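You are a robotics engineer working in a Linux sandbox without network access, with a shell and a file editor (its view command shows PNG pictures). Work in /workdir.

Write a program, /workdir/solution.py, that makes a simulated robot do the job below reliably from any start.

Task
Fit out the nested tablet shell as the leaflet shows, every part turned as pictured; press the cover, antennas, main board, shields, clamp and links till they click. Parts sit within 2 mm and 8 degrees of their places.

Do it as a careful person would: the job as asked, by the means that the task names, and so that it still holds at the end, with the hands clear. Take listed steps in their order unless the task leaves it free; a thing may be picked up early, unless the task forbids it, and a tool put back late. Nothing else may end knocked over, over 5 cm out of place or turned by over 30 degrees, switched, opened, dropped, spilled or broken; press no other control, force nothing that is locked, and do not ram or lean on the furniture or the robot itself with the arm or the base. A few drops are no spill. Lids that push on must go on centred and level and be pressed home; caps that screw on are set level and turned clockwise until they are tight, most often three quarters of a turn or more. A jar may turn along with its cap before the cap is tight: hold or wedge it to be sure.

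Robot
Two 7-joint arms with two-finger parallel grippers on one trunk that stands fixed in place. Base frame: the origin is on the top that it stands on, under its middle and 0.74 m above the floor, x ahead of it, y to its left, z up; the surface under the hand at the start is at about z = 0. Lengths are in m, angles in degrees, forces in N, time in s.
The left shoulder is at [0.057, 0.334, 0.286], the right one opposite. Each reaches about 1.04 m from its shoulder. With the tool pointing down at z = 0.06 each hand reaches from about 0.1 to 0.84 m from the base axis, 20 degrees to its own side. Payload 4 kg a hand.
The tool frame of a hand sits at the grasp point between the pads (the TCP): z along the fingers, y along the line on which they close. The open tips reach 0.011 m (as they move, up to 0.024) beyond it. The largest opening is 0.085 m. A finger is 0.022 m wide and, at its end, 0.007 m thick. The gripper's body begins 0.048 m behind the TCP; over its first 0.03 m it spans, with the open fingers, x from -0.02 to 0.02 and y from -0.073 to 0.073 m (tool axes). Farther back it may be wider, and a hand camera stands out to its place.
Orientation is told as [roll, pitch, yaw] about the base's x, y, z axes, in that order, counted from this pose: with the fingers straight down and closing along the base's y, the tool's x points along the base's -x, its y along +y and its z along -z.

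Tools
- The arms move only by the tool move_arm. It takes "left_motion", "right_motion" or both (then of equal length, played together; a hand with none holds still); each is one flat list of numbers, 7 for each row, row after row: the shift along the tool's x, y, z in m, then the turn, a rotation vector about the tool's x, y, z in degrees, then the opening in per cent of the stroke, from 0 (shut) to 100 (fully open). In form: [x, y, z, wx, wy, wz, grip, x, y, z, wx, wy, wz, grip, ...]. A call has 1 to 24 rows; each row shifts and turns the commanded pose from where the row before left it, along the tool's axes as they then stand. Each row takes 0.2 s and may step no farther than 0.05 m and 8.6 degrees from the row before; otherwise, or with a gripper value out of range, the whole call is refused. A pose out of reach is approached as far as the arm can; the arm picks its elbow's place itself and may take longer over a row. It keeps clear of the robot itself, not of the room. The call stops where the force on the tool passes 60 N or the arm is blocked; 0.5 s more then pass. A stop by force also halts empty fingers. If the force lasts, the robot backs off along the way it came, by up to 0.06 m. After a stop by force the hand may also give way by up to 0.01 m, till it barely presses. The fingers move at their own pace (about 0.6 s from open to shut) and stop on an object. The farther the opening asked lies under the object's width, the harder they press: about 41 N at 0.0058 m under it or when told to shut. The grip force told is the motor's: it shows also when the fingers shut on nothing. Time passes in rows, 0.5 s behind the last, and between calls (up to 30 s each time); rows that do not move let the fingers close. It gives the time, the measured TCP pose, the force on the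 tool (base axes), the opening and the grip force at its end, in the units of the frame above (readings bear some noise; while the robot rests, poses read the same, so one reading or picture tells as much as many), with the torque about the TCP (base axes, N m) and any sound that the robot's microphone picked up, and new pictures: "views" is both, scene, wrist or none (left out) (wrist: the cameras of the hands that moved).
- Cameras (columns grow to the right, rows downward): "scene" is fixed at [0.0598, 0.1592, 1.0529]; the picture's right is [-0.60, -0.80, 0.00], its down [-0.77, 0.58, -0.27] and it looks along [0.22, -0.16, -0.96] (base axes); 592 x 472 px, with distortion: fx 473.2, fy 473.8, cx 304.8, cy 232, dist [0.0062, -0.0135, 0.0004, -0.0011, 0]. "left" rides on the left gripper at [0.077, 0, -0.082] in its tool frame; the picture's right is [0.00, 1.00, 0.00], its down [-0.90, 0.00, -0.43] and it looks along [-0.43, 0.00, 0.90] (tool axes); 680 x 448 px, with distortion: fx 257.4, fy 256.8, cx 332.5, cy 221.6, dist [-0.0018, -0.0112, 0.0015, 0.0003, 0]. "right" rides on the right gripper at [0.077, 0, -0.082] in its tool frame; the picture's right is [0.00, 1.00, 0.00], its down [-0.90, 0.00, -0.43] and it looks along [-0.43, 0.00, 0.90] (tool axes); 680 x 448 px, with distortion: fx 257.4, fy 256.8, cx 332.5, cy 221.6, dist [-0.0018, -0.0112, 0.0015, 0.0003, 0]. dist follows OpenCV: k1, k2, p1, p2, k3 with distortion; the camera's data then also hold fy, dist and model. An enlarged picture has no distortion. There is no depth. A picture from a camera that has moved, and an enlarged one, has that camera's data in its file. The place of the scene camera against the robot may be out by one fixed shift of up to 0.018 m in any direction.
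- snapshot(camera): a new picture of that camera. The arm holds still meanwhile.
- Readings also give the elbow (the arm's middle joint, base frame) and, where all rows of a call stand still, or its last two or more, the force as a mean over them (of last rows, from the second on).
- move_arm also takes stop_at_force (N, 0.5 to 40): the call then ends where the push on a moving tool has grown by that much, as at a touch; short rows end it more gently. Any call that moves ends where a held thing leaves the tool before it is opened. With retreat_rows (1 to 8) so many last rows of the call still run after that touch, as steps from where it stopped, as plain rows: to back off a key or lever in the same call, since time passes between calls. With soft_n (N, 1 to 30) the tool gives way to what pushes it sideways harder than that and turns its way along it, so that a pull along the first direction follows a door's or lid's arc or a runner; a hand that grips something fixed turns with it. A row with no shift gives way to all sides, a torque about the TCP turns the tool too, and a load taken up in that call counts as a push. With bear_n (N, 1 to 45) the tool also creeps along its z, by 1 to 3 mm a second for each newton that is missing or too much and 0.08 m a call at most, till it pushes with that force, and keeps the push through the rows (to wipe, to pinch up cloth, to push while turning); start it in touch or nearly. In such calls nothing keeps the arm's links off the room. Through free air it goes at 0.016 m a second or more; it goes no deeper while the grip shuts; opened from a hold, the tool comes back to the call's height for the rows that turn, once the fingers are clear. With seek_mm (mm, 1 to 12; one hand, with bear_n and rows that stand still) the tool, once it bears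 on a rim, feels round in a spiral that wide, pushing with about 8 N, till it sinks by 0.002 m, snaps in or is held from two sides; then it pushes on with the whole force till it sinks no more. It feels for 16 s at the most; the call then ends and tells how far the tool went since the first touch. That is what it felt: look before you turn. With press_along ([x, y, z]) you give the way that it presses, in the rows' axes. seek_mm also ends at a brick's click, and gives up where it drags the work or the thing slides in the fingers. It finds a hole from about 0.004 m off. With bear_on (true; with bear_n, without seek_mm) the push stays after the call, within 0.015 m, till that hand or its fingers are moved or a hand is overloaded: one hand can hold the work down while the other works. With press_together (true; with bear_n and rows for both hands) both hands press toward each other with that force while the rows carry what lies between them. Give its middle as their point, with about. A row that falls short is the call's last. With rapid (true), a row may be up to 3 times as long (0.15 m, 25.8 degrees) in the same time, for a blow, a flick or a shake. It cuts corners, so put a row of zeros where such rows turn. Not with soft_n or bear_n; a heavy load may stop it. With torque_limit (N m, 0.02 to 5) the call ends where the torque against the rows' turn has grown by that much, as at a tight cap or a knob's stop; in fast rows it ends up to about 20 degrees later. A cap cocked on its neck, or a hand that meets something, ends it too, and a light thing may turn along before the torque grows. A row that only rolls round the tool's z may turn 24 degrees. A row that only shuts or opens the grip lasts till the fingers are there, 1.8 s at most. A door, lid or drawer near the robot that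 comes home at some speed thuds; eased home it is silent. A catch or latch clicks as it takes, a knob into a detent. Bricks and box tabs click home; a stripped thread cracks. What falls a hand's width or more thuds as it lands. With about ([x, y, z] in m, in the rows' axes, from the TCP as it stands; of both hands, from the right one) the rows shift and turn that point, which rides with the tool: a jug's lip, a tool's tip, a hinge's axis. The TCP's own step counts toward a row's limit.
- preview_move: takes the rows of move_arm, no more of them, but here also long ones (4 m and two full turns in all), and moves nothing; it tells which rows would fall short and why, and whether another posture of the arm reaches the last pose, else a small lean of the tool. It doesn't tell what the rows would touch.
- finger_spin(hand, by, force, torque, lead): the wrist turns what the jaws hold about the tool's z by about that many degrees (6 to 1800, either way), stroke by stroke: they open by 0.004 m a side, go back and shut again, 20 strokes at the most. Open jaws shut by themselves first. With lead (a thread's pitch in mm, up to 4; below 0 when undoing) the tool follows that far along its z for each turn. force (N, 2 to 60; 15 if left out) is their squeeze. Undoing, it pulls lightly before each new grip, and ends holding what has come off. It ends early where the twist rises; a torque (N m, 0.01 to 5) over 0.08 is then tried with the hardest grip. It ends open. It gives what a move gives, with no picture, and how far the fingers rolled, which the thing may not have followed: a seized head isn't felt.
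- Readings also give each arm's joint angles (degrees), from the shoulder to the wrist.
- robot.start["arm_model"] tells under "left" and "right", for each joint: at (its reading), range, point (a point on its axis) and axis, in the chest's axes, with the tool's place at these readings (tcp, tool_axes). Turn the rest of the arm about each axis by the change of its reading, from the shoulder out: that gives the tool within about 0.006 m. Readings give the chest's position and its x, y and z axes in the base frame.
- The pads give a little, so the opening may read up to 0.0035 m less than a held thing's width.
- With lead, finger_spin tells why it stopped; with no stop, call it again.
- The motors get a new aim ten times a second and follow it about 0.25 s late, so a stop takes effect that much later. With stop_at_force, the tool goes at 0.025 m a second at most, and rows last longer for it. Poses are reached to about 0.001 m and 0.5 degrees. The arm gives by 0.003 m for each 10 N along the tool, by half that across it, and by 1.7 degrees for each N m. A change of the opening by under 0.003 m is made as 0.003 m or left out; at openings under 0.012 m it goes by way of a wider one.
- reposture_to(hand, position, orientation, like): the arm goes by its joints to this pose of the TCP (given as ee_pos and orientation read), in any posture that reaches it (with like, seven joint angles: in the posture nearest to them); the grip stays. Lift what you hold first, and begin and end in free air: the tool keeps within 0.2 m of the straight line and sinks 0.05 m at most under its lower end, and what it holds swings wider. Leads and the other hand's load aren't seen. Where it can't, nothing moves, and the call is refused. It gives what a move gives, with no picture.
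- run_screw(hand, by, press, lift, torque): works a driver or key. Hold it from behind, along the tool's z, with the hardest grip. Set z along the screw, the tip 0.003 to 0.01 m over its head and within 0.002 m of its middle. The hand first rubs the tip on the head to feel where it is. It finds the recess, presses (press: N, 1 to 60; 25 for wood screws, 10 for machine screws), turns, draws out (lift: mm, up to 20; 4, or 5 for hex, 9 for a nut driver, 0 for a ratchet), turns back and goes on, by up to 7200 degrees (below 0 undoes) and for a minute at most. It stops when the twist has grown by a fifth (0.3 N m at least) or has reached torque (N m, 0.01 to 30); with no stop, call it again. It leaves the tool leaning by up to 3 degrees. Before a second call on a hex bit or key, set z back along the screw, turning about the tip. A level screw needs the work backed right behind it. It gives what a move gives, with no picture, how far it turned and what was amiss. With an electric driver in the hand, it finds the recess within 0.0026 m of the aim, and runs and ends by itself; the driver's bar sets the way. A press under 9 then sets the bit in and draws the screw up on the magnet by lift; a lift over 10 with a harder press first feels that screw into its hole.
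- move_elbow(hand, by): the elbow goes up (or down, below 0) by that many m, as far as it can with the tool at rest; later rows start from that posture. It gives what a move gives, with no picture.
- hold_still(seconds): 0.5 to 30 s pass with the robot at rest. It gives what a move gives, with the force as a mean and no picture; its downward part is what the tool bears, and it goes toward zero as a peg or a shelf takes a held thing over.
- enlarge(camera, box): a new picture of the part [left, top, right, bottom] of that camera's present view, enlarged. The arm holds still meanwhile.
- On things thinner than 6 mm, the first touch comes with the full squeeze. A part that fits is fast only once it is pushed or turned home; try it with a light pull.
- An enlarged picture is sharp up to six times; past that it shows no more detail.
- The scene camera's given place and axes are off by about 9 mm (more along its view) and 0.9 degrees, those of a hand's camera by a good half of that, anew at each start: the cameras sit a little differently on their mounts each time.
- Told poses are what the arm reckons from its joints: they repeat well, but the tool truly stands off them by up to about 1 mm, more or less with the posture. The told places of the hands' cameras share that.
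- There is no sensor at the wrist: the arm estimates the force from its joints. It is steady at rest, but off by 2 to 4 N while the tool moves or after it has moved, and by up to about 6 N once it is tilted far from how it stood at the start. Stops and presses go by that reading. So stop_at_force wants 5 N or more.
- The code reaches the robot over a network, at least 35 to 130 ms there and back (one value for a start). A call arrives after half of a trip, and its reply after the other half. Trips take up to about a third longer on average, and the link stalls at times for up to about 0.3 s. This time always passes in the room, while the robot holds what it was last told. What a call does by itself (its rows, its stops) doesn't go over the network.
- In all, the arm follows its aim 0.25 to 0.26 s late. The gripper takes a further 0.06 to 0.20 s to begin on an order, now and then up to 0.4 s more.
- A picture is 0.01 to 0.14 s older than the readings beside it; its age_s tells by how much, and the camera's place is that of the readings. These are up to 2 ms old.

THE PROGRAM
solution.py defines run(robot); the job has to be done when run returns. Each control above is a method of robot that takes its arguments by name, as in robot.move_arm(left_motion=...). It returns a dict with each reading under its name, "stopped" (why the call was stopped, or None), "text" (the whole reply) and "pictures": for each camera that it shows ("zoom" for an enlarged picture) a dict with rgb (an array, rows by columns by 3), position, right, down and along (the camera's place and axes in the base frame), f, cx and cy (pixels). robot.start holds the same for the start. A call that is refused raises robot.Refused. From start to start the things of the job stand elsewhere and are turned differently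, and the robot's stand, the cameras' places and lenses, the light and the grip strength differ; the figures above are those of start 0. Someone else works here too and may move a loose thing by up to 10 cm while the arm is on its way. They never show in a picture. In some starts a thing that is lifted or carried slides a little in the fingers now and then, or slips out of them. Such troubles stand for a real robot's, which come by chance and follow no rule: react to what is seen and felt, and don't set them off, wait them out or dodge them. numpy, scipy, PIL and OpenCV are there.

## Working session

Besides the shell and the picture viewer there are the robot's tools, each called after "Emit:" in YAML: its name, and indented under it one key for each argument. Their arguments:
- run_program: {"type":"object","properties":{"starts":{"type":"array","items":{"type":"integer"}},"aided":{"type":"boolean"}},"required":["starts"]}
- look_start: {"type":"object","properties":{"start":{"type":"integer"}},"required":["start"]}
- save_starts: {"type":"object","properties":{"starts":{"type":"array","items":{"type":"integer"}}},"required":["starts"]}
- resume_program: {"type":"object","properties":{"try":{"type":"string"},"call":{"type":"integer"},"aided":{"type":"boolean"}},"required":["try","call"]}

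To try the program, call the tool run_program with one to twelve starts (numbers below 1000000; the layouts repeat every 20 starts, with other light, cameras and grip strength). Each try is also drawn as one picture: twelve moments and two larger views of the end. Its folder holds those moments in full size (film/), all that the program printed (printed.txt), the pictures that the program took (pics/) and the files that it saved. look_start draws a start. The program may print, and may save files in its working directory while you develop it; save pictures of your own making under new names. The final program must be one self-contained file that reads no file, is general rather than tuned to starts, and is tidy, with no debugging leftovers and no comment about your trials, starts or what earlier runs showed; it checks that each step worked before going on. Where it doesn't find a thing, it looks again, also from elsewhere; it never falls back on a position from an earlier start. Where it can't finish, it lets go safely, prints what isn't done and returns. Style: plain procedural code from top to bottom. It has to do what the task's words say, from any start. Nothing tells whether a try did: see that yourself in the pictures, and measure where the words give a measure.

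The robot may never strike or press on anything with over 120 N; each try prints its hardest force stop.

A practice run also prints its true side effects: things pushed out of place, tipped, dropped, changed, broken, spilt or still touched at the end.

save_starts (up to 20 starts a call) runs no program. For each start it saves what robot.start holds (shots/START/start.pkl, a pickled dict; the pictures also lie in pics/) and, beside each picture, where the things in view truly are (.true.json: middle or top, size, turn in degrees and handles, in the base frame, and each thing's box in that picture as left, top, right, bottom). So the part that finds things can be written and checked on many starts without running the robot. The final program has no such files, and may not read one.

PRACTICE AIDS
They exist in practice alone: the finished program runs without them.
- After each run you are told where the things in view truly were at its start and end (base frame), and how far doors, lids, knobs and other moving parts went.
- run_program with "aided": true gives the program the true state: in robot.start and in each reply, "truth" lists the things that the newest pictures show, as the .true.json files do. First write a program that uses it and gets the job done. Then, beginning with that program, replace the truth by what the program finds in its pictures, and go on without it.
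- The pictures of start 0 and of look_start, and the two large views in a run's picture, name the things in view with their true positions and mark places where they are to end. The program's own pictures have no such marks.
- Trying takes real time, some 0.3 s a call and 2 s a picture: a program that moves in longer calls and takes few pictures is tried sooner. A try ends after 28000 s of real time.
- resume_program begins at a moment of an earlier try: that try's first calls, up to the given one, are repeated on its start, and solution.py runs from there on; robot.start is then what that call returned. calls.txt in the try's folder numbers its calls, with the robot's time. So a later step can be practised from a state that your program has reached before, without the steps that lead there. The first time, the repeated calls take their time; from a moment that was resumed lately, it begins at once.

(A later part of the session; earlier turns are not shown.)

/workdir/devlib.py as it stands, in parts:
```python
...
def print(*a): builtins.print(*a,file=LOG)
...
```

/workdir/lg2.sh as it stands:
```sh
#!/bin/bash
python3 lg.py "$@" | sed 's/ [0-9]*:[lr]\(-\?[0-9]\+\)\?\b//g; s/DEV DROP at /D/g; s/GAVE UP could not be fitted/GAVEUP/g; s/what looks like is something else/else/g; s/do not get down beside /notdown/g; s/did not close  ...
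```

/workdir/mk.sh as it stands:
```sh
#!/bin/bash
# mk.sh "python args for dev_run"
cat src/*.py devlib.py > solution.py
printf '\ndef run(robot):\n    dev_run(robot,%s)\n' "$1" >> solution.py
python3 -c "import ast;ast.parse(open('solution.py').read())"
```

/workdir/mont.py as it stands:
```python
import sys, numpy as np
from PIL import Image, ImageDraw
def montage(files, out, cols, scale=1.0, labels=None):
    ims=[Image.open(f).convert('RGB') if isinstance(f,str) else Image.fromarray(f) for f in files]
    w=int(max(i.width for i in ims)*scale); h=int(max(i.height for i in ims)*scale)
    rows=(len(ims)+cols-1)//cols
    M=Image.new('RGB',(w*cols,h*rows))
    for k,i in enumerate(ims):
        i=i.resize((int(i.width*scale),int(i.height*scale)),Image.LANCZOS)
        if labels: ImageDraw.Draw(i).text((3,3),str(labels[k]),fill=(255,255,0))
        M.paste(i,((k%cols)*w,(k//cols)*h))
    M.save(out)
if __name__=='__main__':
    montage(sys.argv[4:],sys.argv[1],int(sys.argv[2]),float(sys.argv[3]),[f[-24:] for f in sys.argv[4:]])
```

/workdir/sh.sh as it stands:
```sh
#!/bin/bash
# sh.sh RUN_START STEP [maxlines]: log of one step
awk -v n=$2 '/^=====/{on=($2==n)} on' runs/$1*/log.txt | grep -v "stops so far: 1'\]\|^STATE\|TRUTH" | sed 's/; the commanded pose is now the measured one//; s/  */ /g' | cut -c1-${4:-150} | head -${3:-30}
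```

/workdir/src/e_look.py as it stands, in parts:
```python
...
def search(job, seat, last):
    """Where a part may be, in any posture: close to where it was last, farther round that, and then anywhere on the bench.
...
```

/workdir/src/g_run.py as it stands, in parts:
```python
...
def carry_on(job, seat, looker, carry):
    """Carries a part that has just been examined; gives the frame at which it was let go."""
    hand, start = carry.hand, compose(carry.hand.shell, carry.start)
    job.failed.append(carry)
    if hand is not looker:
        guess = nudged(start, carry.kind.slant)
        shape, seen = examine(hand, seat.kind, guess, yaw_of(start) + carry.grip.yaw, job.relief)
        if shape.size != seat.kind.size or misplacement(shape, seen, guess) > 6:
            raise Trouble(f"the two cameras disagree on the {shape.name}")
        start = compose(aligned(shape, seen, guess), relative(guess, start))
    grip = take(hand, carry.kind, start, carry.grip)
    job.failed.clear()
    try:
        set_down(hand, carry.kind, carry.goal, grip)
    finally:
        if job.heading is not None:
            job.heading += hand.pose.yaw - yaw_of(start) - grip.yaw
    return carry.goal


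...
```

```bash
cd /workdir; sed -i 's/misplacement(shape, seen, guess) > 6:/misplacement(shape, seen, guess) > 12:/' src/g_run.py; python3 - <<'E'
import glob,re
n=0
for f in sorted(glob.glob('runs/0[345]*/log.txt')):
    t=open(f).read()
    for blk in t.split('===== ')[1:]:
        m=re.search(r'exam#.*',blk)
        if not m: continue
        if 'over#' in blk[:m.start()]: print(f[5:-8],blk.split('\n')[0],'NO STAND'); continue
        n+=1
        mv=re.search(r'moved ([\d.]+)',m.group(0))
        if 'NONE' in m.group(0) or (mv and float(mv.group(1))>9): print(f[5:-8],blk.split('\n')[0],m.group(0)[:100])
print(n)
E
```

```text
031_start21 7 front camera NO STAND
031_start21 10 antenna NO STAND
031_start40 7 front camera NO STAND
031_start40 9 antenna NO STAND
031_start40 10 antenna NO STAND
031_start42 7 front camera NO STAND
031_start46 3 speaker NO STAND
031_start47 7 front camera NO STAND
031_start47 9 antenna NO STAND
031_start47 10 antenna NO STAND
031_start50 18 battery link exam#105 l sup 0.57/59 [-369.8  -33.6] z 3.7 yaw -4 tilt 3.0 moved 18.4
033_start84 8 rear camera NO STAND
034_start101 7 front camera NO STAND
034_start104 8 rear camera NO STAND
034_start104 16 battery cell exam#126 r sup 0.16/59 [268.9  72.1] z 37.9 yaw -179 tilt 1.0 moved 13.7 | true [-21.1 127.8 -23.9] 
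034_start112 7 front camera NO STAND
034_start112 16 battery cell exam#91 l sup 0.08/59 [227.5 -20.6] z 55.6 yaw -8 tilt 40.6 moved 19.4 | true [ 13.   86.6 -39.1] ti
034_start119 16 battery cell exam#94 l sup 0.82/59 [292.9 -46.5] z 13.1 yaw 13 tilt 0.3 moved 9.9 | true [-0.2 -0.1 -0.1] tilt 0
036_start119 3 speaker exam#24 l sup 0.70/129 NONE [ 284.3 -102.8] z -15.0 yaw -167 tilt 2.2 moved 10.1 | true [155.2 194.5
037_start119 3 speaker exam#26 l sup 0.66/140 NONE [ 284.6 -103.3] z -17.7 yaw -167 tilt 0.7 moved 9.8 | true [155.6 194.8 
043_start119 18 battery link NO STAND
047_start128 15 battery cell exam#0 r sup -0.52/59 NONE [332.6 -24.4] z 21.6 yaw 71 tilt 25.9 moved 2.4
048_start143 3 speaker exam#21 r sup 0.43/91 NONE [228.3 -43.3] z -23.6 yaw 180 tilt 18.9 moved 12.9 | true [ 96.9 138.5  3
048_start146 16 battery cell exam#105 r sup 0.00/59 NONE [421.8  17.5] z 43.6 yaw -157 tilt 24.1 moved 22.5 | true [  1.4 116.7 -
048_start148 3 speaker exam#28 r sup 0.39/90 NONE [ 355.1 -139. ] z -21.2 yaw 127 tilt 40.2 moved 9.7 | true [189.8 264.9  
048_start148 18 battery link exam#145 l sup 0.86/173 DOWN [-302.5   -0.9] z 5.0 yaw 101 tilt 0.0 moved 11.0
048_start150 15 battery cell exam#79 l sup 0.81/70  [377.5 -37.1] z 13.0 yaw 20 tilt 0.0 moved 10.9 | true [-0.   0.9  0. ] tilt 
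048_start150 16 battery cell exam#86 l sup -0.32/59 NONE [359.2 -36.9] z 6.4 yaw -53 tilt 40.2 moved 18.4 | true [21.7 38.1  4. ]
048_start155 16 battery cell exam#105 r sup -0.52/59 NONE [397.7  -2.3] z 11.3 yaw -14 tilt 5.4 moved 13.7 | true [  3.3 125.4  -
051_start163 18 battery link exam#105 l sup 0.86/129 DOWN [-383.3  -20.5] z 8.1 yaw -149 tilt 50.4 moved 15.0
053_start210 16 battery cell exam#68 r sup -0.37/61 NONE [376.8 -47.5] z 21.8 yaw 160 tilt 42.8 moved 17.0
1351
```

```bash
cd /workdir; ./mk.sh "None,17,tries=30,go_on=True,norecheck=True,only=(0,1,2,3,4,5,6,15,16),often=(15,16),twice=(15,15,16,16)"; rm -rf runs/03[1-9]_*/pics runs/04[0-9]_*/pics; du -sh runs
```

```text
28G	runs
```

Emit:
run_program:
  starts: [241,243,248,244,250,257,242,245,246,259]

```text
start 241: the program ran to its end; ended at 1028 s after 873 calls; force stops 1, the hardest at 60 N; side effects: none; picture: runs/056_start241/film.png
truly, at the start (base frame, m): kitted charging board middle [0.366, -0.322, 0.015], turned 72.0 degrees; vibration motor middle [0.226, -0.143, 0.016], turned -108.0 degrees; headphone jack middle [0.206, -0.203, 0.016], turned 164.0 degrees; volume key block middle [0.227, -0.292, 0.016], turned -22.0 degrees; rear camera middle [0.193, 0.344, 0.016], turned -77.0 degrees; front camera middle [0.182, 0.427, 0.016], turned -91.0 degrees; battery cell middle [0.336, -0.174, 0.015], turned -106.0 degrees; speaker box middle [0.279, -0.128, 0.016], turned -105.0 degrees; battery cell middle [0.296, -0.291, 0.015], turned -110.0 degrees; speaker box middle [0.263, -0.186, 0.016], turned -16.0 degrees; port cover middle [0.241, -0.24, 0.015], turned -111.0 degrees; ribbon clamp middle [0.225, 0.471, 0.016], turned -87.0 degrees; main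 board middle [0.33, 0.351, 0.015], turned -81.0 degrees; large shield middle [0.35, 0.43, 0.012], turned 7.0 degrees; small shield middle [0.342, 0.497, 0.012], turned -86.0 degrees; antenna middle [0.244, 0.336, 0.016], turned -80.0 degrees
truly, at the end (base frame, m): kitted charging board middle [0.27, -0.022, 0.015], turned 89.0 degrees; vibration motor middle [0.208, 0.032, 0.016], turned -106.0 degrees; headphone jack middle [0.333, 0.032, 0.016], turned -90.0 degrees; volume key block middle [0.333, 0.096, 0.016], turned -90.0 degrees; rear camera middle [0.193, 0.344, 0.016], turned -77.0 degrees; front camera middle [0.182, 0.427, 0.016], turned -91.0 degrees; battery cell middle [0.24, 0.061, 0.016], turned -90.0 degrees; speaker box middle [0.324, -0.01, 0.016], turned -90.0 degrees; battery cell middle [0.302, 0.061, 0.016], turned -90.0 degrees; speaker box middle [0.217, -0.01, 0.016], turned -90.0 degrees; port cover middle [0.27, -0.028, 0.018], turned -90.0 degrees; ribbon clamp middle [0.225, 0.471, 0.016], turned -87.0 degrees; main board middle [0.33, 0.351, 0.015], turned -81.0 degrees; large shield middle [0.35, 0.43, 0.012], turned 7.0 degrees; small shield middle [0.342, 0.497, 0.012], turned -86.0 degrees; antenna middle [0.244, 0.336, 0.016], turned -80.0 degrees

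start 243: the program ran to its end; ended at 1020 s after 864 calls; force stops 0; side effects: none; picture: runs/056_start243/film.png
truly, at the start (base frame, m): kitted charging board middle [0.343, -0.611, 0.015], turned 84.0 degrees; vibration motor middle [0.169, -0.465, 0.016], turned -96.0 degrees; headphone jack middle [0.161, -0.529, 0.016], turned 176.0 degrees; volume key block middle [0.2, -0.611, 0.016], turned -10.0 degrees; rear camera middle [0.103, 0.074, 0.016], turned -102.0 degrees; front camera middle [0.129, 0.154, 0.016], turned -116.0 degrees; battery cell middle [0.282, -0.472, 0.015], turned -94.0 degrees; speaker box middle [0.217, -0.44, 0.016], turned -93.0 degrees; battery cell middle [0.268, -0.595, 0.015], turned -98.0 degrees; speaker box middle [0.213, -0.5, 0.016], turned -4.0 degrees; port cover middle [0.204, -0.557, 0.015], turned -99.0 degrees; ribbon clamp middle [0.186, 0.175, 0.016], turned -112.0 degrees; main board middle [0.23, 0.022, 0.015], turned -106.0 degrees; large shield middle [0.282, 0.085, 0.012], turned -18.0 degrees; small shield middle [0.303, 0.15, 0.012], turned -111.0 degrees; antenna middle [0.146, 0.046, 0.016], turned -105.0 degrees
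truly, at the end (base frame, m): kitted charging board middle [0.27, -0.322, 0.015], turned 90.0 degrees; vibration motor middle [0.208, -0.268, 0.016], turned -98.0 degrees; headphone jack middle [0.333, -0.268, 0.016], turned -89.0 degrees; volume key block middle [0.333, -0.204, 0.016], turned -90.0 degrees; rear camera middle [0.103, 0.074, 0.016], turned -102.0 degrees; front camera middle [0.129, 0.154, 0.016], turned -116.0 degrees; battery cell middle [0.24, -0.239, 0.016], turned -90.0 degrees; speaker box middle [0.323, -0.31, 0.016], turned -90.0 degrees; battery cell middle [0.301, -0.239, 0.016], turned -90.0 degrees; speaker box middle [0.217, -0.31, 0.016], turned 90.0 degrees; port cover middle [0.27, -0.328, 0.018], turned -90.0 degrees; ribbon clamp middle [0.186, 0.175, 0.016], turned -112.0 degrees; main board middle [0.23, 0.022, 0.015], turned -106.0 degrees; large shield middle [0.282, 0.085, 0.012], turned -18.0 degrees; small shield middle [0.303, 0.15, 0.012], turned -111.0 degrees; antenna middle [0.146, 0.046, 0.016], turned -105.0 degrees

start 248: the program ran to its end; ended at 968 s after 797 calls; force stops 0; side effects: none; picture: runs/056_start248/film.png
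truly, at the start (base frame, m): kitted charging board middle [0.307, -0.58, 0.015], turned 121.0 degrees; vibration motor middle [0.08, -0.568, 0.016], turned -59.0 degrees; headphone jack middle [0.113, -0.623, 0.016], turned -147.0 degrees; volume key block middle [0.193, -0.665, 0.016], turned 27.0 degrees; rear camera middle [0.176, -0.015, 0.016], turned -69.0 degrees; front camera middle [0.155, 0.066, 0.016], turned -83.0 degrees; battery cell middle [0.175, -0.505, 0.015], turned -57.0 degrees; speaker box middle [0.104, -0.518, 0.016], turned -56.0 degrees; battery cell middle [0.238, -0.612, 0.015], turned -61.0 degrees; speaker box middle [0.137, -0.569, 0.016], turned 33.0 degrees; port cover middle [0.163, -0.62, 0.015], turned -62.0 degrees; ribbon clamp middle [0.192, 0.115, 0.016], turned -79.0 degrees; main board middle [0.311, 0.01, 0.015], turned -73.0 degrees; large shield middle [0.321, 0.091, 0.012], turned 15.0 degrees; small shield middle [0.304, 0.157, 0.012], turned -78.0 degrees; antenna middle [0.228, -0.016, 0.016], turned -72.0 degrees
truly, at the end (base frame, m): kitted charging board middle [0.27, -0.322, 0.015], turned 89.0 degrees; vibration motor middle [0.208, -0.268, 0.016], turned -59.0 degrees; headphone jack middle [0.333, -0.268, 0.016], turned -90.0 degrees; volume key block middle [0.333, -0.204, 0.016], turned -90.0 degrees; rear camera middle [0.176, -0.015, 0.016], turned -69.0 degrees; front camera middle [0.155, 0.066, 0.016], turned -83.0 degrees; battery cell middle [0.239, -0.239, 0.016], turned -90.0 degrees; speaker box middle [0.217, -0.31, 0.016], turned 90.0 degrees; battery cell middle [0.301, -0.239, 0.016], turned -90.0 degrees; speaker box middle [0.323, -0.31, 0.016], turned 90.0 degrees; port cover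 middle [0.27, -0.328, 0.018], turned -90.0 degrees; ribbon clamp middle [0.192, 0.115, 0.016], turned -79.0 degrees; main board middle [0.311, 0.01, 0.015], turned -73.0 degrees; large shield middle [0.321, 0.091, 0.012], turned 15.0 degrees; small shield middle [0.304, 0.157, 0.012], turned -78.0 degrees; antenna middle [0.228, -0.016, 0.016], turned -72.0 degrees

start 244: the program ran to its end; ended at 975 s after 801 calls; force stops 0; side effects: none; picture: runs/056_start244/film.png
truly, at the start (base frame, m): kitted charging board middle [0.421, -0.283, 0.015], turned 89.0 degrees; vibration motor middle [0.235, -0.153, 0.016], turned -91.0 degrees; headphone jack middle [0.233, -0.217, 0.016], turned -179.0 degrees; volume key block middle [0.279, -0.295, 0.016], turned -5.0 degrees; rear camera middle [0.188, 0.399, 0.016], turned -98.0 degrees; front camera middle [0.208, 0.481, 0.016], turned -112.0 degrees; battery cell middle [0.349, -0.15, 0.015], turned -89.0 degrees; speaker box middle [0.281, -0.123, 0.016], turned -88.0 degrees; battery cell middle [0.345, -0.274, 0.015], turned -93.0 degrees; speaker box middle [0.282, -0.183, 0.016], turned 1.0 degrees; port cover middle [0.277, -0.241, 0.015], turned -94.0 degrees; ribbon clamp middle [0.264, 0.506, 0.016], turned -108.0 degrees; main board middle [0.318, 0.356, 0.015], turned -102.0 degrees; large shield middle [0.366, 0.423, 0.012], turned -14.0 degrees; small shield middle [0.382, 0.489, 0.012], turned -107.0 degrees; antenna middle [0.233, 0.373, 0.016], turned -101.0 degrees
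truly, at the end (base frame, m): kitted charging board middle [0.27, 0.028, 0.015], turned 90.0 degrees; vibration motor middle [0.208, 0.082, 0.016], turned -91.0 degrees; headphone jack middle [0.333, 0.082, 0.016], turned -90.0 degrees; volume key block middle [0.333, 0.146, 0.016], turned -90.0 degrees; rear camera middle [0.188, 0.399, 0.016], turned -98.0 degrees; front camera middle [0.208, 0.481, 0.016], turned -112.0 degrees; battery cell middle [0.239, 0.111, 0.016], turned -90.0 degrees; speaker box middle [0.324, 0.04, 0.016], turned -90.0 degrees; battery cell middle [0.301, 0.111, 0.016], turned -90.0 degrees; speaker box middle [0.217, 0.04, 0.016], turned 90.0 degrees; port cover middle [0.27, 0.022, 0.018], turned -90.0 degrees; ribbon clamp middle [0.264, 0.506, 0.016], turned -108.0 degrees; main board middle [0.318, 0.356, 0.015], turned -102.0 degrees; large shield middle [0.366, 0.423, 0.012], turned -14.0 degrees; small shield middle [0.382, 0.489, 0.012], turned -107.0 degrees; antenna middle [0.233, 0.373, 0.016], turned -101.0 degrees

start 250: the program ran to its end; ended at 956 s after 798 calls; force stops 0; side effects: none; picture: runs/056_start250/film.png
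truly, at the start (base frame, m): kitted charging board middle [0.364, -0.115, 0.015], turned 116.0 degrees; vibration motor middle [0.139, -0.083, 0.016], turned -64.0 degrees; headphone jack middle [0.166, -0.141, 0.016], turned -152.0 degrees; volume key block middle [0.243, -0.19, 0.016], turned 22.0 degrees; rear camera middle [0.227, 0.442, 0.016], turned -74.0 degrees; front camera middle [0.212, 0.524, 0.016], turned -88.0 degrees; battery cell middle [0.239, -0.029, 0.015], turned -62.0 degrees; speaker box middle [0.167, -0.036, 0.016], turned -61.0 degrees; battery cell middle [0.292, -0.141, 0.015], turned -66.0 degrees; speaker box middle [0.195, -0.088, 0.016], turned 28.0 degrees; port cover middle [0.217, -0.142, 0.015], turned -67.0 degrees; ribbon clamp middle [0.252, 0.57, 0.016], turned -84.0 degrees; main board middle [0.363, 0.457, 0.015], turned -78.0 degrees; large shield middle [0.379, 0.537, 0.012], turned 10.0 degrees; small shield middle [0.367, 0.604, 0.012], turned -83.0 degrees; antenna middle [0.279, 0.437, 0.016], turned -77.0 degrees
truly, at the end (base frame, m): kitted charging board middle [0.32, 0.127, 0.015], turned 89.0 degrees; vibration motor middle [0.258, 0.182, 0.016], turned -65.0 degrees; headphone jack middle [0.383, 0.182, 0.016], turned -90.0 degrees; volume key block middle [0.383, 0.246, 0.016], turned -90.0 degrees; rear camera middle [0.227, 0.442, 0.016], turned -74.0 degrees; front camera middle [0.212, 0.524, 0.016], turned -88.0 degrees; battery cell middle [0.289, 0.211, 0.016], turned -90.0 degrees; speaker box middle [0.267, 0.14, 0.016], turned -90.0 degrees; battery cell middle [0.35, 0.211, 0.016], turned -90.0 degrees; speaker box middle [0.373, 0.14, 0.016], turned 90.0 degrees; port cover middle [0.32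, 0.122, 0.018], turned -90.0 degrees; ribbon clamp middle [0.252, 0.57, 0.016], turned -84.0 degrees; main board middle [0.363, 0.457, 0.015], turned -78.0 degrees; large shield middle [0.379, 0.537, 0.012], turned 10.0 degrees; small shield middle [0.367, 0.604, 0.012], turned -83.0 degrees; antenna middle [0.279, 0.437, 0.016], turned -77.0 degrees

start 257: the program ran to its end; ended at 895 s after 741 calls; force stops 0; side effects: none; picture: runs/056_start257/film.png
truly, at the start (base frame, m): kitted charging board middle [0.367, -0.314, 0.015], turned 68.0 degrees; vibration motor middle [0.242, -0.124, 0.016], turned -112.0 degrees; headphone jack middle [0.216, -0.183, 0.016], turned 160.0 degrees; volume key block middle [0.23, -0.273, 0.016], turned -26.0 degrees; rear camera middle [0.257, 0.375, 0.016], turned -85.0 degrees; front camera middle [0.259, 0.459, 0.016], turned -99.0 degrees; battery cell middle [0.349, -0.164, 0.015], turned -110.0 degrees; speaker box middle [0.296, -0.114, 0.016], turned -109.0 degrees; battery cell middle [0.3, -0.278, 0.015], turned -114.0 degrees; speaker box middle [0.275, -0.17, 0.016], turned -20.0 degrees; port cover middle [0.249, -0.223, 0.015], turned -115.0 degrees; ribbon clamp middle [0.308, 0.496, 0.016], turned -95.0 degrees; main board middle [0.394, 0.362, 0.015], turned -89.0 degrees; large shield middle [0.425, 0.437, 0.012], turned -1.0 degrees; small shield middle [0.427, 0.505, 0.012], turned -94.0 degrees; antenna middle [0.307, 0.36, 0.016], turned -88.0 degrees
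truly, at the end (base frame, m): kitted charging board middle [0.32, 0.028, 0.015], turned 91.0 degrees; vibration motor middle [0.258, 0.082, 0.016], turned -106.0 degrees; headphone jack middle [0.383, 0.082, 0.016], turned -90.0 degrees; volume key block middle [0.383, 0.146, 0.016], turned -90.0 degrees; rear camera middle [0.257, 0.375, 0.016], turned -85.0 degrees; front camera middle [0.259, 0.459, 0.016], turned -99.0 degrees; battery cell middle [0.289, 0.111, 0.016], turned -90.0 degrees; speaker box middle [0.373, 0.039, 0.016], turned -90.0 degrees; battery cell middle [0.351, 0.11, 0.016], turned -90.0 degrees; speaker box middle [0.267, 0.04, 0.016], turned -90.0 degrees; port cover middle [0.32, 0.022, 0.018], turned -90.0 degrees; ribbon clamp middle [0.308, 0.496, 0.016], turned -95.0 degrees; main board middle [0.394, 0.362, 0.015], turned -89.0 degrees; large shield middle [0.425, 0.437, 0.012], turned -1.0 degrees; small shield middle [0.427, 0.505, 0.012], turned -94.0 degrees; antenna middle [0.307, 0.36, 0.016], turned -88.0 degrees

start 242: the program ran to its end; ended at 924 s after 783 calls; force stops 0; side effects: none; picture: runs/056_start242/film.png
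truly, at the start (base frame, m): kitted charging board middle [0.389, -0.379, 0.015], turned 95.0 degrees; vibration motor middle [0.191, -0.266, 0.016], turned -85.0 degrees; headphone jack middle [0.195, -0.33, 0.016], turned -173.0 degrees; volume key block middle [0.248, -0.404, 0.016], turned 1.0 degrees; rear camera middle [0.278, 0.333, 0.016], turned -94.0 degrees; front camera middle [0.293, 0.416, 0.016], turned -108.0 degrees; battery cell middle [0.304, -0.253, 0.015], turned -83.0 degrees; speaker box middle [0.234, -0.233, 0.016], turned -82.0 degrees; battery cell middle [0.312, -0.377, 0.015], turned -87.0 degrees; speaker box middle [0.241, -0.292, 0.016], turned 7.0 degrees; port cover middle [0.242, -0.35, 0.015], turned -88.0 degrees; ribbon clamp middle [0.347, 0.445, 0.016], turned -104.0 degrees; main board middle [0.411, 0.299, 0.015], turned -98.0 degrees; large shield middle [0.454, 0.369, 0.012], turned -10.0 degrees; small shield middle [0.466, 0.436, 0.012], turned -103.0 degrees; antenna middle [0.325, 0.311, 0.016], turned -97.0 degrees
truly, at the end (base frame, m): kitted charging board middle [0.321, -0.072, 0.015], turned 91.0 degrees; vibration motor middle [0.258, -0.018, 0.016], turned 67.0 degrees; headphone jack middle [0.383, -0.018, 0.016], turned -90.0 degrees; volume key block middle [0.383, 0.046, 0.016], turned -90.0 degrees; rear camera middle [0.278, 0.333, 0.016], turned -94.0 degrees; front camera middle [0.293, 0.416, 0.016], turned -108.0 degrees; battery cell middle [0.29, 0.011, 0.016], turned -90.0 degrees; speaker box middle [0.374, -0.06, 0.016], turned -90.0 degrees; battery cell middle [0.351, 0.011, 0.016], turned -90.0 degrees; speaker box middle [0.267, -0.06, 0.016], turned 90.0 degrees; port cover middle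 [0.32, -0.078, 0.018], turned -90.0 degrees; ribbon clamp middle [0.347, 0.445, 0.016], turned -104.0 degrees; main board middle [0.411, 0.299, 0.015], turned -98.0 degrees; large shield middle [0.454, 0.369, 0.012], turned -10.0 degrees; small shield middle [0.466, 0.436, 0.012], turned -103.0 degrees; antenna middle [0.325, 0.311, 0.016], turned -97.0 degrees

start 245: the program ran to its end; ended at 1695 s after 1226 calls; force stops 1, the hardest at 151 N; side effects: none; picture: runs/056_start245/film.png
truly, at the start (base frame, m): kitted charging board middle [0.337, -0.37, 0.015], turned 76.0 degrees; vibration motor middle [0.186, -0.2, 0.016], turned -104.0 degrees; volume key block middle [0.196, -0.349, 0.016], turned -18.0 degrees; rear camera middle [0.201, 0.278, 0.016], turned -94.0 degrees; front camera middle [0.215, 0.361, 0.016], turned -108.0 degrees; battery cell middle [0.298, -0.224, 0.015], turned -102.0 degrees; speaker box middle [0.238, -0.182, 0.016], turned -101.0 degrees; battery cell middle [0.266, -0.344, 0.015], turned -106.0 degrees; speaker box middle [0.225, -0.241, 0.016], turned -12.0 degrees; port cover middle [0.208, -0.296, 0.015], turned -107.0 degrees; ribbon clamp middle [0.269, 0.39, 0.016], turned -104.0 degrees; main board middle [0.334, 0.245, 0.015], turned -98.0 degrees; large shield middle [0.377, 0.315, 0.012], turned -10.0 degrees; small shield middle [0.388, 0.382, 0.012], turned -103.0 degrees; antenna middle [0.248, 0.256, 0.016], turned -97.0 degrees; battery link middle [0.315, 0.33, 0.014], turned -96.0 degrees
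truly, at the end (base frame, m): kitted charging board middle [0.32, -0.073, 0.015], turned 91.0 degrees; vibration motor middle [0.186, -0.159, 0.011], turned -131.0 degrees; headphone jack middle [0.383, -0.018, 0.016], turned -90.0 degrees; volume key block middle [0.383, 0.046, 0.016], turned -90.0 degrees; rear camera middle [0.201, 0.278, 0.016], turned -94.0 degrees; front camera middle [0.215, 0.361, 0.016], turned -108.0 degrees; battery cell middle [0.289, 0.011, 0.016], turned -90.0 degrees; speaker box middle [0.373, -0.061, 0.016], turned -90.0 degrees; battery cell middle [0.351, 0.011, 0.016], turned -90.0 degrees; speaker box middle [0.267, -0.06, 0.016], turned -90.0 degrees; port cover middle [0.32, -0.079, 0.018], turned -90.0 degrees; ribbon clamp middle [0.269, 0.39, 0.016], turned -104.0 degrees; main board middle [0.334, 0.245, 0.015], turned -98.0 degrees; large shield middle [0.377, 0.315, 0.012], turned -10.0 degrees; small shield middle [0.388, 0.382, 0.012], turned -103.0 degrees; antenna middle [0.248, 0.256, 0.016], turned -97.0 degrees

start 246: the program ran to its end; ended at 1142 s after 816 calls; force stops 0; side effects: none; picture: runs/056_start246/film.png
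truly, at the start (base frame, m): kitted charging board middle [0.397, -0.349, 0.015], turned 116.0 degrees; vibration motor middle [0.172, -0.317, 0.016], turned -64.0 degrees; headphone jack middle [0.199, -0.375, 0.016], turned -152.0 degrees; volume key block middle [0.276, -0.424, 0.016], turned 22.0 degrees; rear camera middle [0.229, 0.325, 0.016], turned -99.0 degrees; front camera middle [0.25, 0.406, 0.016], turned -113.0 degrees; battery cell middle [0.272, -0.263, 0.015], turned -62.0 degrees; speaker box middle [0.2, -0.27, 0.016], turned -61.0 degrees; battery cell middle [0.325, -0.375, 0.015], turned -66.0 degrees; speaker box middle [0.228, -0.323, 0.016], turned 28.0 degrees; port cover middle [0.25, -0.376, 0.015], turned -67.0 degrees; ribbon clamp middle [0.306, 0.43, 0.016], turned -109.0 degrees; main board middle [0.358, 0.28, 0.015], turned -103.0 degrees; large shield middle [0.407, 0.346, 0.012], turned -15.0 degrees; small shield middle [0.425, 0.411, 0.012], turned -108.0 degrees; antenna middle [0.273, 0.299, 0.016], turned -102.0 degrees
truly, at the end (base frame, m): kitted charging board middle [0.32, -0.072, 0.015], turned 90.0 degrees; vibration motor middle [0.259, -0.018, 0.016], turned 85.0 degrees; headphone jack middle [0.383, -0.018, 0.016], turned -90.0 degrees; volume key block middle [0.383, 0.046, 0.016], turned -90.0 degrees; rear camera middle [0.229, 0.325, 0.016], turned -99.0 degrees; front camera middle [0.25, 0.406, 0.016], turned -113.0 degrees; battery cell middle [0.289, 0.011, 0.016], turned -90.0 degrees; speaker box middle [0.373, -0.06, 0.016], turned -90.0 degrees; battery cell middle [0.351, 0.011, 0.016], turned -90.0 degrees; speaker box middle [0.267, -0.06, 0.016], turned 90.0 degrees; port cover middle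 [0.32, -0.078, 0.018], turned -90.0 degrees; ribbon clamp middle [0.306, 0.43, 0.016], turned -109.0 degrees; main board middle [0.358, 0.28, 0.015], turned -103.0 degrees; large shield middle [0.407, 0.346, 0.012], turned -15.0 degrees; small shield middle [0.425, 0.411, 0.012], turned -108.0 degrees; antenna middle [0.273, 0.299, 0.016], turned -102.0 degrees

start 259: the program ran to its end; ended at 2074 s after 1188 calls; force stops 0; side effects: none; picture: runs/056_start259/film.png
truly, at the start (base frame, m): kitted charging board middle [0.378, -0.379, 0.015], turned 100.0 degrees; headphone jack middle [0.181, -0.348, 0.016], turned -168.0 degrees; volume key block middle [0.241, -0.417, 0.016], turned 6.0 degrees; rear camera middle [0.185, 0.284, 0.016], turned -73.0 degrees; front camera middle [0.169, 0.366, 0.016], turned -87.0 degrees; battery cell middle [0.283, -0.261, 0.015], turned -78.0 degrees; speaker box middle [0.211, -0.248, 0.016], turned -77.0 degrees; battery cell middle [0.302, -0.384, 0.015], turned -82.0 degrees; speaker box middle [0.223, -0.306, 0.016], turned 12.0 degrees; port cover middle [0.229, -0.364, 0.015], turned -83.0 degrees; ribbon clamp middle [0.209, 0.412, 0.016], turned -83.0 degrees; main board middle [0.321, 0.3, 0.015], turned -77.0 degrees; large shield middle [0.336, 0.38, 0.012], turned 11.0 degrees; small shield middle [0.323, 0.447, 0.012], turned -82.0 degrees; antenna middle [0.236, 0.279, 0.016], turned -76.0 degrees; battery link middle [0.273, 0.373, 0.014], turned -75.0 degrees
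truly, at the end (base frame, m): kitted charging board middle [0.32, -0.072, 0.015], turned 90.0 degrees; vibration motor middle [0.257, -0.018, 0.016], turned 72.0 degrees; headphone jack middle [0.382, -0.017, 0.016], turned -90.0 degrees; volume key block middle [0.382, 0.046, 0.016], turned -91.0 degrees; rear camera middle [0.185, 0.284, 0.016], turned -73.0 degrees; front camera middle [0.169, 0.366, 0.016], turned -87.0 degrees; battery cell middle [0.272, -0.263, 0.027], turned -78.0 degrees; speaker box middle [0.373, -0.059, 0.016], turned -90.0 degrees; battery cell middle [0.299, -0.28, 0.007], turned -78.0 degrees; speaker box middle [0.267, -0.06, 0.016], turned 90.0 degrees; port cover middle [0.32, -0.078, 0.018], turned -90.0 degrees; ribbon clamp middle [0.209, 0.412, 0.016], turned -83.0 degrees; main board middle [0.321, 0.3, 0.015], turned -77.0 degrees; large shield middle [0.336, 0.38, 0.012], turned 11.0 degrees; small shield middle [0.323, 0.447, 0.012], turned -82.0 degrees; antenna middle [0.236, 0.279, 0.016], turned -76.0 degrees
```

```bash
cd /workdir; W=330 ./lg2.sh 056
```

```text
## 056_start241 cannot 1 elbow 5 
 1: l [188 l SLIP] <stopped> l <REST [19 31 0] 135> l <REST [ 19 -31 0] -45> <TURN> l66.0 l ok
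 15: l <D0.12> l10 <D0.83> l10 <D0.75> <DRAG [-7 1] 0> ok
 16: l <D0.33> l <D0.87> l [777 l force on the tool passed its limit at 60 N ] <noclose> l <D0.82> l ok <Stopped: dev stop Not done: front camera, rear camera, ante> <END real 1705s>
## 056_start242 cannot 0 elbow 3 
 5: l-10 <REST [19 31 0] 0> l ok
 15: r <D0.57> r <D0.97> r <D0.22> r ok
 16: r <D0.33> r <D0.49> l <D0.14> l ok <Stopped: dev stop Not done: front camera, rear camera, ante> <END real 1632s>
## 056_start243 cannot 1 elbow 6 
 2: r-15 <REST [19 31 0] 0> r ok
 3: r-20 <SLID 17 2.5 sup0 0.48 sup 0.64 gap 19.9> ok
 5: r-10 <REST [19 31 0] 0> r ok
 15: r [583 r SLIP] <stopped> r <D0.20> r <D0.73> l [666 l SLIP] <stopped> r <D0.68> r-10 ok
 16: r <REST [19 31 4] 0> l [803 l SLIP] <stopped> l ok <Stopped: dev stop Not done: front camera, rear camera, ante> <END real 1657s>
## 056_start244 cannot 0 elbow 3 
 15: r <D0.51> r <D0.33> r <D0.63> r ok
 16: r [609 r SLIP] <D0.96> <notthere> l <D0.52> l <D0.19> l ok <Stopped: dev stop Not done: front camera, rear camera, ante> <END real 1723s>
## 056_start245 cannot 0 elbow 6 
 3: l [282 l force on the tool passed its limit at 151 N] l ok
 4: l [353 l SLIP] <stopped> <notthere> l <noclose> r <noclose> <notthere> r <noclose> <notthere>*3 <GAVEUP>
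 5: l-15 <SLID 35 2.0 sup0 0.32 sup 0.58 gap 14.0> ok
 6: r-25 <REST [19 31 0] 45> <SLID 39 -1.5 sup0 0.64 sup 0.66 gap 12.1> r ok
 15: l <D0.20> l [995 l SLIP] <stopped> l <D0.38> l <D0.04> l ok
 16: l <D0.24> l <D0.14> l <D0.82> l ok <Stopped: dev stop Not done: front camera, rear camera, ante> <END real 2402s>
## 056_start246 cannot 0 elbow 4 
 5: l10 <REST [19 31 0] -45> l ok
 15: r <D0.30> l <noclose> r-10 <D0.56> r <D0.89> <DRAG [-8 1] -0> ok
 16: l <D0.19> l <D0.13> l <D0.34> l ok <Stopped: dev stop Not done: front camera, rear camera, ante> <END real 1903s>
## 056_start248 cannot 0 elbow 4 
 6: r <REST [19 31 0] 45> r ok
 15: r <D0.75> r10 <D0.82> r10 <D0.32> r ok
 16: r-10 <REST [19 31 4] 0> <D0.82> l <D0.70> l <D0.91> l ok <Stopped: dev stop Not done: front camera, rear camera, ante> <END real 1575s>
## 056_start250 cannot 0 elbow 6 
 3: l [294 l SLIP] <stopped> l ok
 15: r <D0.72> r <D0.05> r <D0.18> r ok
 16: r <D0.25> r <D0.24> l <D0.25> l ok <Stopped: dev stop Not done: front camera, rear camera, ante> <END real 1616s>
## 056_start257 cannot 0 elbow 3 
 1: l <SLID 6 2.25 sup0 0.28 sup 0.56 gap 30.0> ok
 15: l <D0.08> l <D0.47> l <D0.65> l ok
 16: l <D0.07> l <D0.10> l <D0.31> l ok <Stopped: dev stop Not done: front camera, rear camera, ante> <END real 1564s>
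## 056_start259 cannot 0 elbow 10 
 5: l-10 <REST [19 31 0] 0> l ok
 15: r <D0.27> <DRAG [46 8] 0> <notthere> <DRAG [5 8] 0> <notthere>*6 <GAVEUP>
 16: <notthere>*3 <DRAG [36 17] 0> [958 r force on the tool changed by as much as was] <notthere>*4 <GAVEUP> <Stopped: dev stop Not done: front camera, rear camera, ante> <END real 2856s>
```

```bash
cd /workdir; ./sh.sh 056_start245 4 110 170 | grep -v "over#"; grep -n -B8 -A3 "passed its limit" runs/056_start241/log.txt | cut -c1-170
```

```text
===== 4 motor
 exam#19 l sup 0.94/1 [ 230.3 -134. ] z 13.0 yaw 90 tilt 0.0 moved 0.5
 carry left grip 90 0 [0. 4. 1.6] drop 1.2 d 555
 conf#20 sup 0.88 [-0. -0.18]
 nudged 1 [-0.22 0.04 -0.1 ] F [-0.3 0.2 3.4]
 push [ 0.18 0.04 -0.6 ] F [-0.1 -0.1 4. ]
 open 7.0 gap 11.7 sq 23.3 F [-0.1 -0.1 4.2] t=405.4
 ## 353 move_arm t=408 ['stopped in row 3 (left hand): the held thing left the tool']
the left hand did not get through (stopped in row 3 (left hand): the held thing left the tool); trying again
 exam#21 r sup 0.86/222 NONE [-94.1 82.4] z -35.2 yaw 95 tilt 32.5 moved 19.6
the motor is not there; looking elsewhere
 exam#22 r sup 0.98/213 SIDE [89.1 53.8] z 19.0 yaw 180 tilt 0.0 moved 2.3
 elbow reposture_to right [-1.9, 15.3, 30.0, 57.9, -8.3, 108.6, 28.0] -> [-18.4, 14.8, 3.5, 57.1, -0.6, 108.1, 21.5] t=567 
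 exam#23 l sup 0.86/15 [89.7 52. ] z 11.7 yaw 180 tilt 0.0 moved 1.9
 carry left grip 270 0 [0. 0. 8.] drop 0.0 d 508
 conf#24 sup 0.64 [2.56 1.96]
 nudged 1 [ 0.19 0.14 -0.1 ] F [-1. -0.1 2.8]
 push [-0.21 0.04 0.1 ] F [-1.3 1.4 2.7]
 open -0.0 gap 0.0 sq 37.5 F [-1.3 1.5 2.7] t=583.3
the fingers did not close on the motor; trying again
 elbow reposture_to left [-40.2, 17.4, -31.6, 55.8, 9.6, 109.2, 12.5] -> [-20.5, 14.9, 0.4, 56.9, 0.2, 108.4, 21.0] t=609 
 exam#25 r sup 0.80/169 SIDE [89.3 51.8] z 18.0 yaw 180 tilt 0.0 moved 3.4
 carry right grip 270 0 [0. 0. 8.] drop 0.0 d 422
 conf#26 sup 0.77 [-0.76 1.5 ]
 nudged 1 [-0.4 -0.55 -0.39] F [-1.7 0.4 -1.8]
 push [-0.4 0.05 0.91] F [-0.9 0.6 -1.1]
 open -0.0 gap 0.0 sq 36.4 F [-0.5 0.2 -1.3] t=757.8
the fingers did not close on the motor; trying again
 exam#27 r sup 0.88/156 NONE [ 3.9 75.5] z 7.3 yaw 95 tilt 26.3 moved 7.7
the motor is not there; looking elsewhere
 elbow reposture_to right [-41.7, 17.3, -34.0, 56.3, 10.3, 108.8, 12.2] -> [-21.5, 14.8, -1.1, 57.1, 0.4, 108.1, 20.5] t=790 
 exam#28 r sup 0.97/157 SIDE [89.7 51.5] z 16.6 yaw -180 tilt 0.0 moved 2.6
 carry right grip 90 0 [0. 0. 8.] drop 0.0 d 421
 conf#29 sup 0.59 [ 0.51 -0.41]
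 nudged 4 [-0.16 -0.05 0.21] F [ 0.3 -0.1 -0.3]
 push [-0.16 0.05 -0.39] F [-0.6 0.2 -1.7]
 open -0.0 gap 0.0 sq 37.8 F [-0.6 0.2 -1.8] t=852.0
the fingers did not close on the motor; trying again
 exam#30 l sup 0.88/194 NONE [ 5. 75.7] z 7.3 yaw 93 tilt 24.4 moved 7.9
the motor is not there; looking elsewhere
 exam#31 l sup 0.98/237 NONE [ 91.4 -18.4] z 7.1 yaw 179 tilt 26.1 moved 6.6
the motor is not there; looking elsewhere
 exam#32 r sup 1.00/212 NONE [ 90.8 -52.4] z 9.8 yaw -179 tilt 10.1 moved 2.1
the motor is not there; looking elsewhere
283-   turned by 11
284-DEV DROP at 0.87; trying again
285-   over#13 left at 7 -31 z 114
286-   exam#50 l sup 0.91/2  [ 39.5 -23.2] z 16.9 yaw -1 tilt 3.5 moved 0.5
287-  carry left grip 0 0 [-4.    0.    1.43] drop 0.0 d 331
288-   conf#51 sup 0.94 [-0.03  0.16]
289-   nudged 1 [ 0.13 -0.01  0.13] F [-0.1  1.1  1.4]
290-   push [-0.65  0.12  0.31] F [-0.8  2.2  1.9]
291:   ## 777 move_arm t=924 ['stopped in row 1 (left hand): the force on the tool passed its limit at 60 N (the readings are from after the stop); the commanded pose is 
292-   open 39.0 gap 39.4 sq 0.4 F [-1.5 -0.2  5. ] t=923.7
293-the fingers did not close on the battery cell; trying again
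294-   over#14 left at 34 -23 z 114
```

```bash
cd /workdir; ./sh.sh 056_start245 3 50 190; awk '$1>=276 && $1<=286' runs/056_start245/joints.txt | cut -c1-150; sed -n '276,286p' runs/056_start245/calls.txt; ./sh.sh 056_start245 2 50 190 | head -14
```

```text
===== 3 speaker
 exam#12 l sup 1.00/1 [271. -94.8] z 13.0 yaw -102 tilt 0.0 moved 0.6
 carry left grip 90 0 [0. 0. 1.8] drop 1.2 d 603
 conf#13 sup 0.95 [-0.07 -0.67]
 nudged 3 [-0.11 -0.33 0.28] F [-2.3 0.6 1.7]
 push [-0.41 0.17 -0.12] F [ 1. -1.8 3.2]
 open 15.0 gap 19.9 sq 27.2 F [ 1. -1.8 3.2] t=333.5
 hold 14 0.0 sup0 0.85 sup 0.85 gap 19.9
 shell 8 [-0.15 0.29 0.14] 0.03
 nudged 4 [-0.09 0.05 0.25] F [-1.4 -0.3 1.1]
 ## 282 move_arm t=346 ['stopped in row 3 (left hand): the force on the tool passed its limit at 151 N (the readings are from after the stop)']
 push [ 0.21 -1.05 7.35] F [0.9 1.5 5.9]
 nudged 1 [-0.09 0.25 0.65] F [-0.4 0.2 3.4]
 push [-0.09 -0.05 7.35] F [-2.3 1.8 17.9]
 open 26.0 gap 26.1 sq 0.5 F [-0.7 -0.1 2.3] t=350.5
 exam#15 l sup 0.99/4 [ 77. -54.6] z 15.7 yaw 177 tilt 0.0 moved 13.1
 carry left grip 90 0 [0. 0. 1.8] drop 1.2 d 439
 conf#16 sup 0.99 [0.07 0.35]
 nudged 1 [ 0.15 -0.38 -0.37] F [-1.1 -1.9 4.4]
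 push [-0.45 0.22 0.13] F [-1.1 -1.2 2.9]
 open 15.0 gap 19.9 sq 27.0 F [-1.8 -0.5 2.5] t=367.0
 hold 17 0.75 sup0 0.71 sup 0.88 gap 19.9
 shell 8 [-0.64 -0.19 -0.01] -0.00
 nudged 1 [ 0.06 -0.04 0.1 ] F [-1.6 -0.6 2.4]
 push [ 0.26 -0.14 1.5 ] F [ 0.8 -0.6 4.9]
 open 26.0 gap 26.1 sq 0.1 F [ 0.5 -2.5 1.7] t=376.9
 exam#18 l sup 0.96/1 [ 89.4 -53.7] z 13.5 yaw 0 tilt 0.0 moved 0.9
 shell 6 [-0.33 -0.5 0.07] 0.04
 INSEAT [-0.32 -0.12 -0.01] 0.2 tilt 0.1
 nudged 1 [-0.22 -0.2 -0. ] F [-1.3 -0.3 2.4]
 hover left lean 0
 push [-0.02 0.1 1.8 ] F [-1.7 -0.8 7.7]
 HOME
278 left 0.2672 -0.0596 0.0436 0.1 -0.1 0.3 35.4 47.2 -41.3 105.7 44.0 44.5 78.8 0.3129 0.158 0.575
279 left 0.268 -0.0603 0.0437 0.1 -0.1 -0.2 35.3 47.4 -41.5 105.5 44.0 44.7 79.4 0.3139 0.1578 0.574
280 left 0.268 -0.0602 0.0439 0.1 -0.1 -0.2 35.3 47.3 -41.5 105.6 44.0 44.6 79.3 0.3139 0.1578 0.574
281 left 0.2675 -0.0598 0.0439 -0.1 0.2 0.2 35.1 47.3 -41.6 105.7 43.9 44.4 79.2 0.315 0.1602 0.5741
282 left 0.2678 -0.0609 0.046 -0.1 -0.1 0.2 35.3 47.1 -41.6 105.5 43.8 44.7 79.1 0.3129 0.159 0.5748
283 left 0.2675 -0.0596 0.0463 -0.1 0.1 0.1 35.0 47.0 -41.7 105.7 43.7 44.7 79.4 0.3141 0.161 0.576
284 left 0.2675 -0.0599 0.046 0.0 0.0 0.1 35.2 47.1 -41.6 105.6 43.8 44.7 79.3 0.3131 0.1599 0.5762
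285 left 0.2674 -0.0592 0.0462 -0.1 0.1 0.1 35.0 47.0 -41.8 105.7 43.7 44.6 79.4 0.3139 0.1609 0.5759
286 left 0.2673 -0.0593 0.0458 -0.1 0.1 0.1 35.0 47.1 -41.7 105.7 43.7 44.7 79.4 0.3141 0.1611 0.5751
276 340.9 s hold_still
277 340.9 s enlarge
278 342.1 s move_arm
279 342.9 s move_arm
280 343.6 s move_arm
281 344.4 s move_arm
282 345.8 s move_arm
283 347.0 s move_arm
284 348.8 s move_arm
285 349.5 s move_arm
286 350.5 s move_arm
===== 2 speaker
 exam#8 l sup 1.00/1 [212.1 -82.2] z 13.0 yaw 169 tilt 0.0 moved 0.3
 carry left grip 90 0 [0. 0. 1.8] drop 1.2 d 551
 conf#9 sup 1.00 [ 0.15 -0.37]
 nudged 1 [ 0.44 -0.08 -0.32] F [-1.5 0.3 3.4]
 push [ 0.84 0.22 -0.32] F [-2.2 -0.4 1.6]
 open 15.0 gap 19.9 sq 26.8 F [-1.1 -0.1 1.3] t=289.6
 hold 10 0.5 sup0 0.71 sup 0.82 gap 19.9
 shell 1 [-0.1 -0.07 0. ] 0.00
 nudged 1 [ 0.12 -0. -0.25] F [-3.9 0.6 2.4]
 push [ 0.22 -0.3 2.45] F [-3.1 1.6 4.8]
 open 26.0 gap 26.1 sq 0.0 F [-1.6 0.2 1.5] t=301.4
 exam#11 l sup 1.00/1 [90.1 53.1] z 13.5 yaw 0 tilt 0.0 moved 0.2
 shell 3 [-0.15 0.32 -0.06] 0.06
```

```bash
cd /workdir; python3 - <<'E'
import glob,re
for f in sorted(glob.glob('runs/0*/log.txt')):
    L=open(f).read().split('\n'); step=''
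    for i,l in enumerate(L):
        if l.startswith('====='): step=l[6:]
        if 'RECHECK' in l: step=step.split(' R')[0]+' R'+l.split()[-1]
        m=re.search(r'## (\d+) .*row (\d+) .*passed its limit(?: at (\d+))?',l)
        if m: print(f[5:-8],step,'call',m[1],'row',m[2],'N',m[3],'snap' if 'snap' in l else '','|',re.sub(' +',' ',L[i-2])[:42],'|',re.sub(' +',' ',L[i-1])[:48],'|',re.sub(' +',' ',L[i+1])[:44])
E
python3 mont.py v/m245.jpg 2 0.8 runs/056_start245/rec014.jpg runs/056_start245/rec015.jpg runs/056_start245/rec010.jpg runs/056_start245/rec022.jpg
```

```text
033_start92 11 main board call 847 row 1 N 60  |  nudged 1 [0.02 0.37 0.52] F [1. 0.5 0. ] |  push [-0.21 0.25 -0. ] F [0.8 1.2 1.9] |  open 45.0 gap 44.1 sq 0.1 F [-0.2 1.2 0. ] 
034_start101 11 main board call 1600 row 3 N 62  |  push [ 0.73 -1.13 11.6 ] F [-4.3 -0.6 45. |  push [ 1.31 -1.45 14.5 ] F [-4.8 -1.6 52.6] |  push [ 1.69 -1.97 18.3 ] F [-2. -0.7 4.9]
034_start101 13 small shield call 1990 row 2 N 96  |  push [-0.09 0.08 2.87] F [-4.1 0.4 9.6] |  push [ 0.79 -1.23 2.77] F [-1.4 -2. 8.9] |  exam#114 l sup 0.79/30 [-74.3 -10.7] z 23.5
034_start101 17 battery link call 3008 row 3 N 62  |  push [ 1.96 -1.43 13.5 ] F [-3.2 2.5 43.2 |  push [ 2.66 -2.03 16.4 ] F [-3.9 2. 50.5] |  push [ 3.5 -2.93 21.3 ] F [-3.4 -1.1 4.9]
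034_start101 18 battery link call 3184 row 3 N 62  |  push [ 0.98 -1.34 12.8 ] F [-8.2 -3.4 43. |  push [ 1.48 -1.52 15.7 ] F [-7.3 -2.9 50.2] |  push [ 1.8 -1.6 20. ] F [-4.3 -0.5 4.3]
034_start101 18 battery link call 3224 row 3 N 62  |  push [ 1.44 -1.76 12.9 ] F [-5.4 -0.2 41. |  push [ 1.76 -2.32 15.8 ] F [-6.1 -0.1 51.5] |  push [ 2.22 -3. 19.8 ] F [-4.4 -0.7 4.3]
034_start104 17 battery link call 2863 row 7 N 69  |  push [ 0.69 0.21 -0.6 ] F [-0.1 2.5 -0.7] |  open 7.0 gap 11.9 sq 17.5 F [-1.7 2.2 -1.1] t=4 | DEV DROP at 0.28; trying again
034_start119 18 battery link R2 call 2652 row 1 N 60  |  nudged 1 [0.02 0.29 0.12] F [ 2.3 -1.5 -0 |  push [-0.13 0.12 0.49] F [0.7 0. 2.9] |  open 15.0 gap 13.7 sq 0.1 F [ 0.5 -0.6 3.6]
045_start137 18 battery link R7 call 1530 row 5 N 60  |  nudged 3 [ 0.23 0.05 -0.1 ] F [2.4 1.5 0. |  hover right lean 0 |  push [0.13 0.35 3.2 ] F [2.7 0.9 0.4]
048_start143 13 small shield call 2690 row 2 N 62  |  push [ 0.53 1.01 14.9 ] F [ 1. -3.6 45.6] |  push [ 0.71 1.27 16.8 ] F [-0.1 -2.2 52.3] |  push [ 0.81 0.75 19.5 ] F [ 0.1 -2.4 4.2]
048_start155 15 battery cell call 1639 row 3 N 60  |  hold 102 0.5 sup0 0.63 sup 0.66 gap 44.0 |  shell 3 [ 0.24 0.24 -0.07] 0.09 | the left hand did not get through (stopped i
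048_start157 13 small shield call 1053 row 6 N 97  |  push [ 2.16 -0.5 14.5 ] F [-1.7 1.6 50. ] |  push [ 2.52 -0.14 16.4 ] F [-2. 1.5 57.3] |  HOME
053_start200 12 large shield call 257 row 4 N 60  |  push [-0.08 0.13 1. ] F [-0.7 0.1 3.1] |  push [-0.08 0.13 1.9 ] F [-1.1 -0.6 5.6] |  push [1.22 1.96 2. ] F [-1.1 1.2 2. ]
053_start205 11 main board call 138 row 5 N 60  |  shell 5 [-0.26 -0.54 0.1 ] 0.01 |  nudged 5 [-0.13 -0.17 -0.3 ] F [-0.5 0.6 -0.4] |  push [0.17 0.23 2.7 ] F [-1.5 0.7 1.9]
053_start205 12 large shield call 449 row 2 N 60 snap |  push [ 3.66 -2.47 19.1 ] F [-3.2 4.1 45.6 |  push [ 4.36 -3.27 21.1 ] F [-3.6 2.9 49.9] |  push [ 5.04 -3.93 22.8 ] F [-1.1 1.3 4.3]
053_start210 13 small shield call 641 row 2 N 60  |  push [0.14 0.31 0.9 ] F [-0.1 0.1 2.7] |  push [0.14 0.31 1.9 ] F [-0.5 0.3 5.7] |  push [3.67 5.92 2.4 ] F [-1.1 0. -1.9]
056_start241 16 battery cell call 777 row 1 N 60  |  nudged 1 [ 0.13 -0.01 0.13] F [-0.1 1.1 1 |  push [-0.65 0.12 0.31] F [-0.8 2.2 1.9] |  open 39.0 gap 39.4 sq 0.4 F [-1.5 -0.2 5. ]
056_start245 3 speaker call 282 row 3 N 151  |  shell 8 [-0.15 0.29 0.14] 0.03 |  nudged 4 [-0.09 0.05 0.25] F [-1.4 -0.3 1.1] |  push [ 0.21 -1.05 7.35] F [0.9 1.5 5.9]
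```

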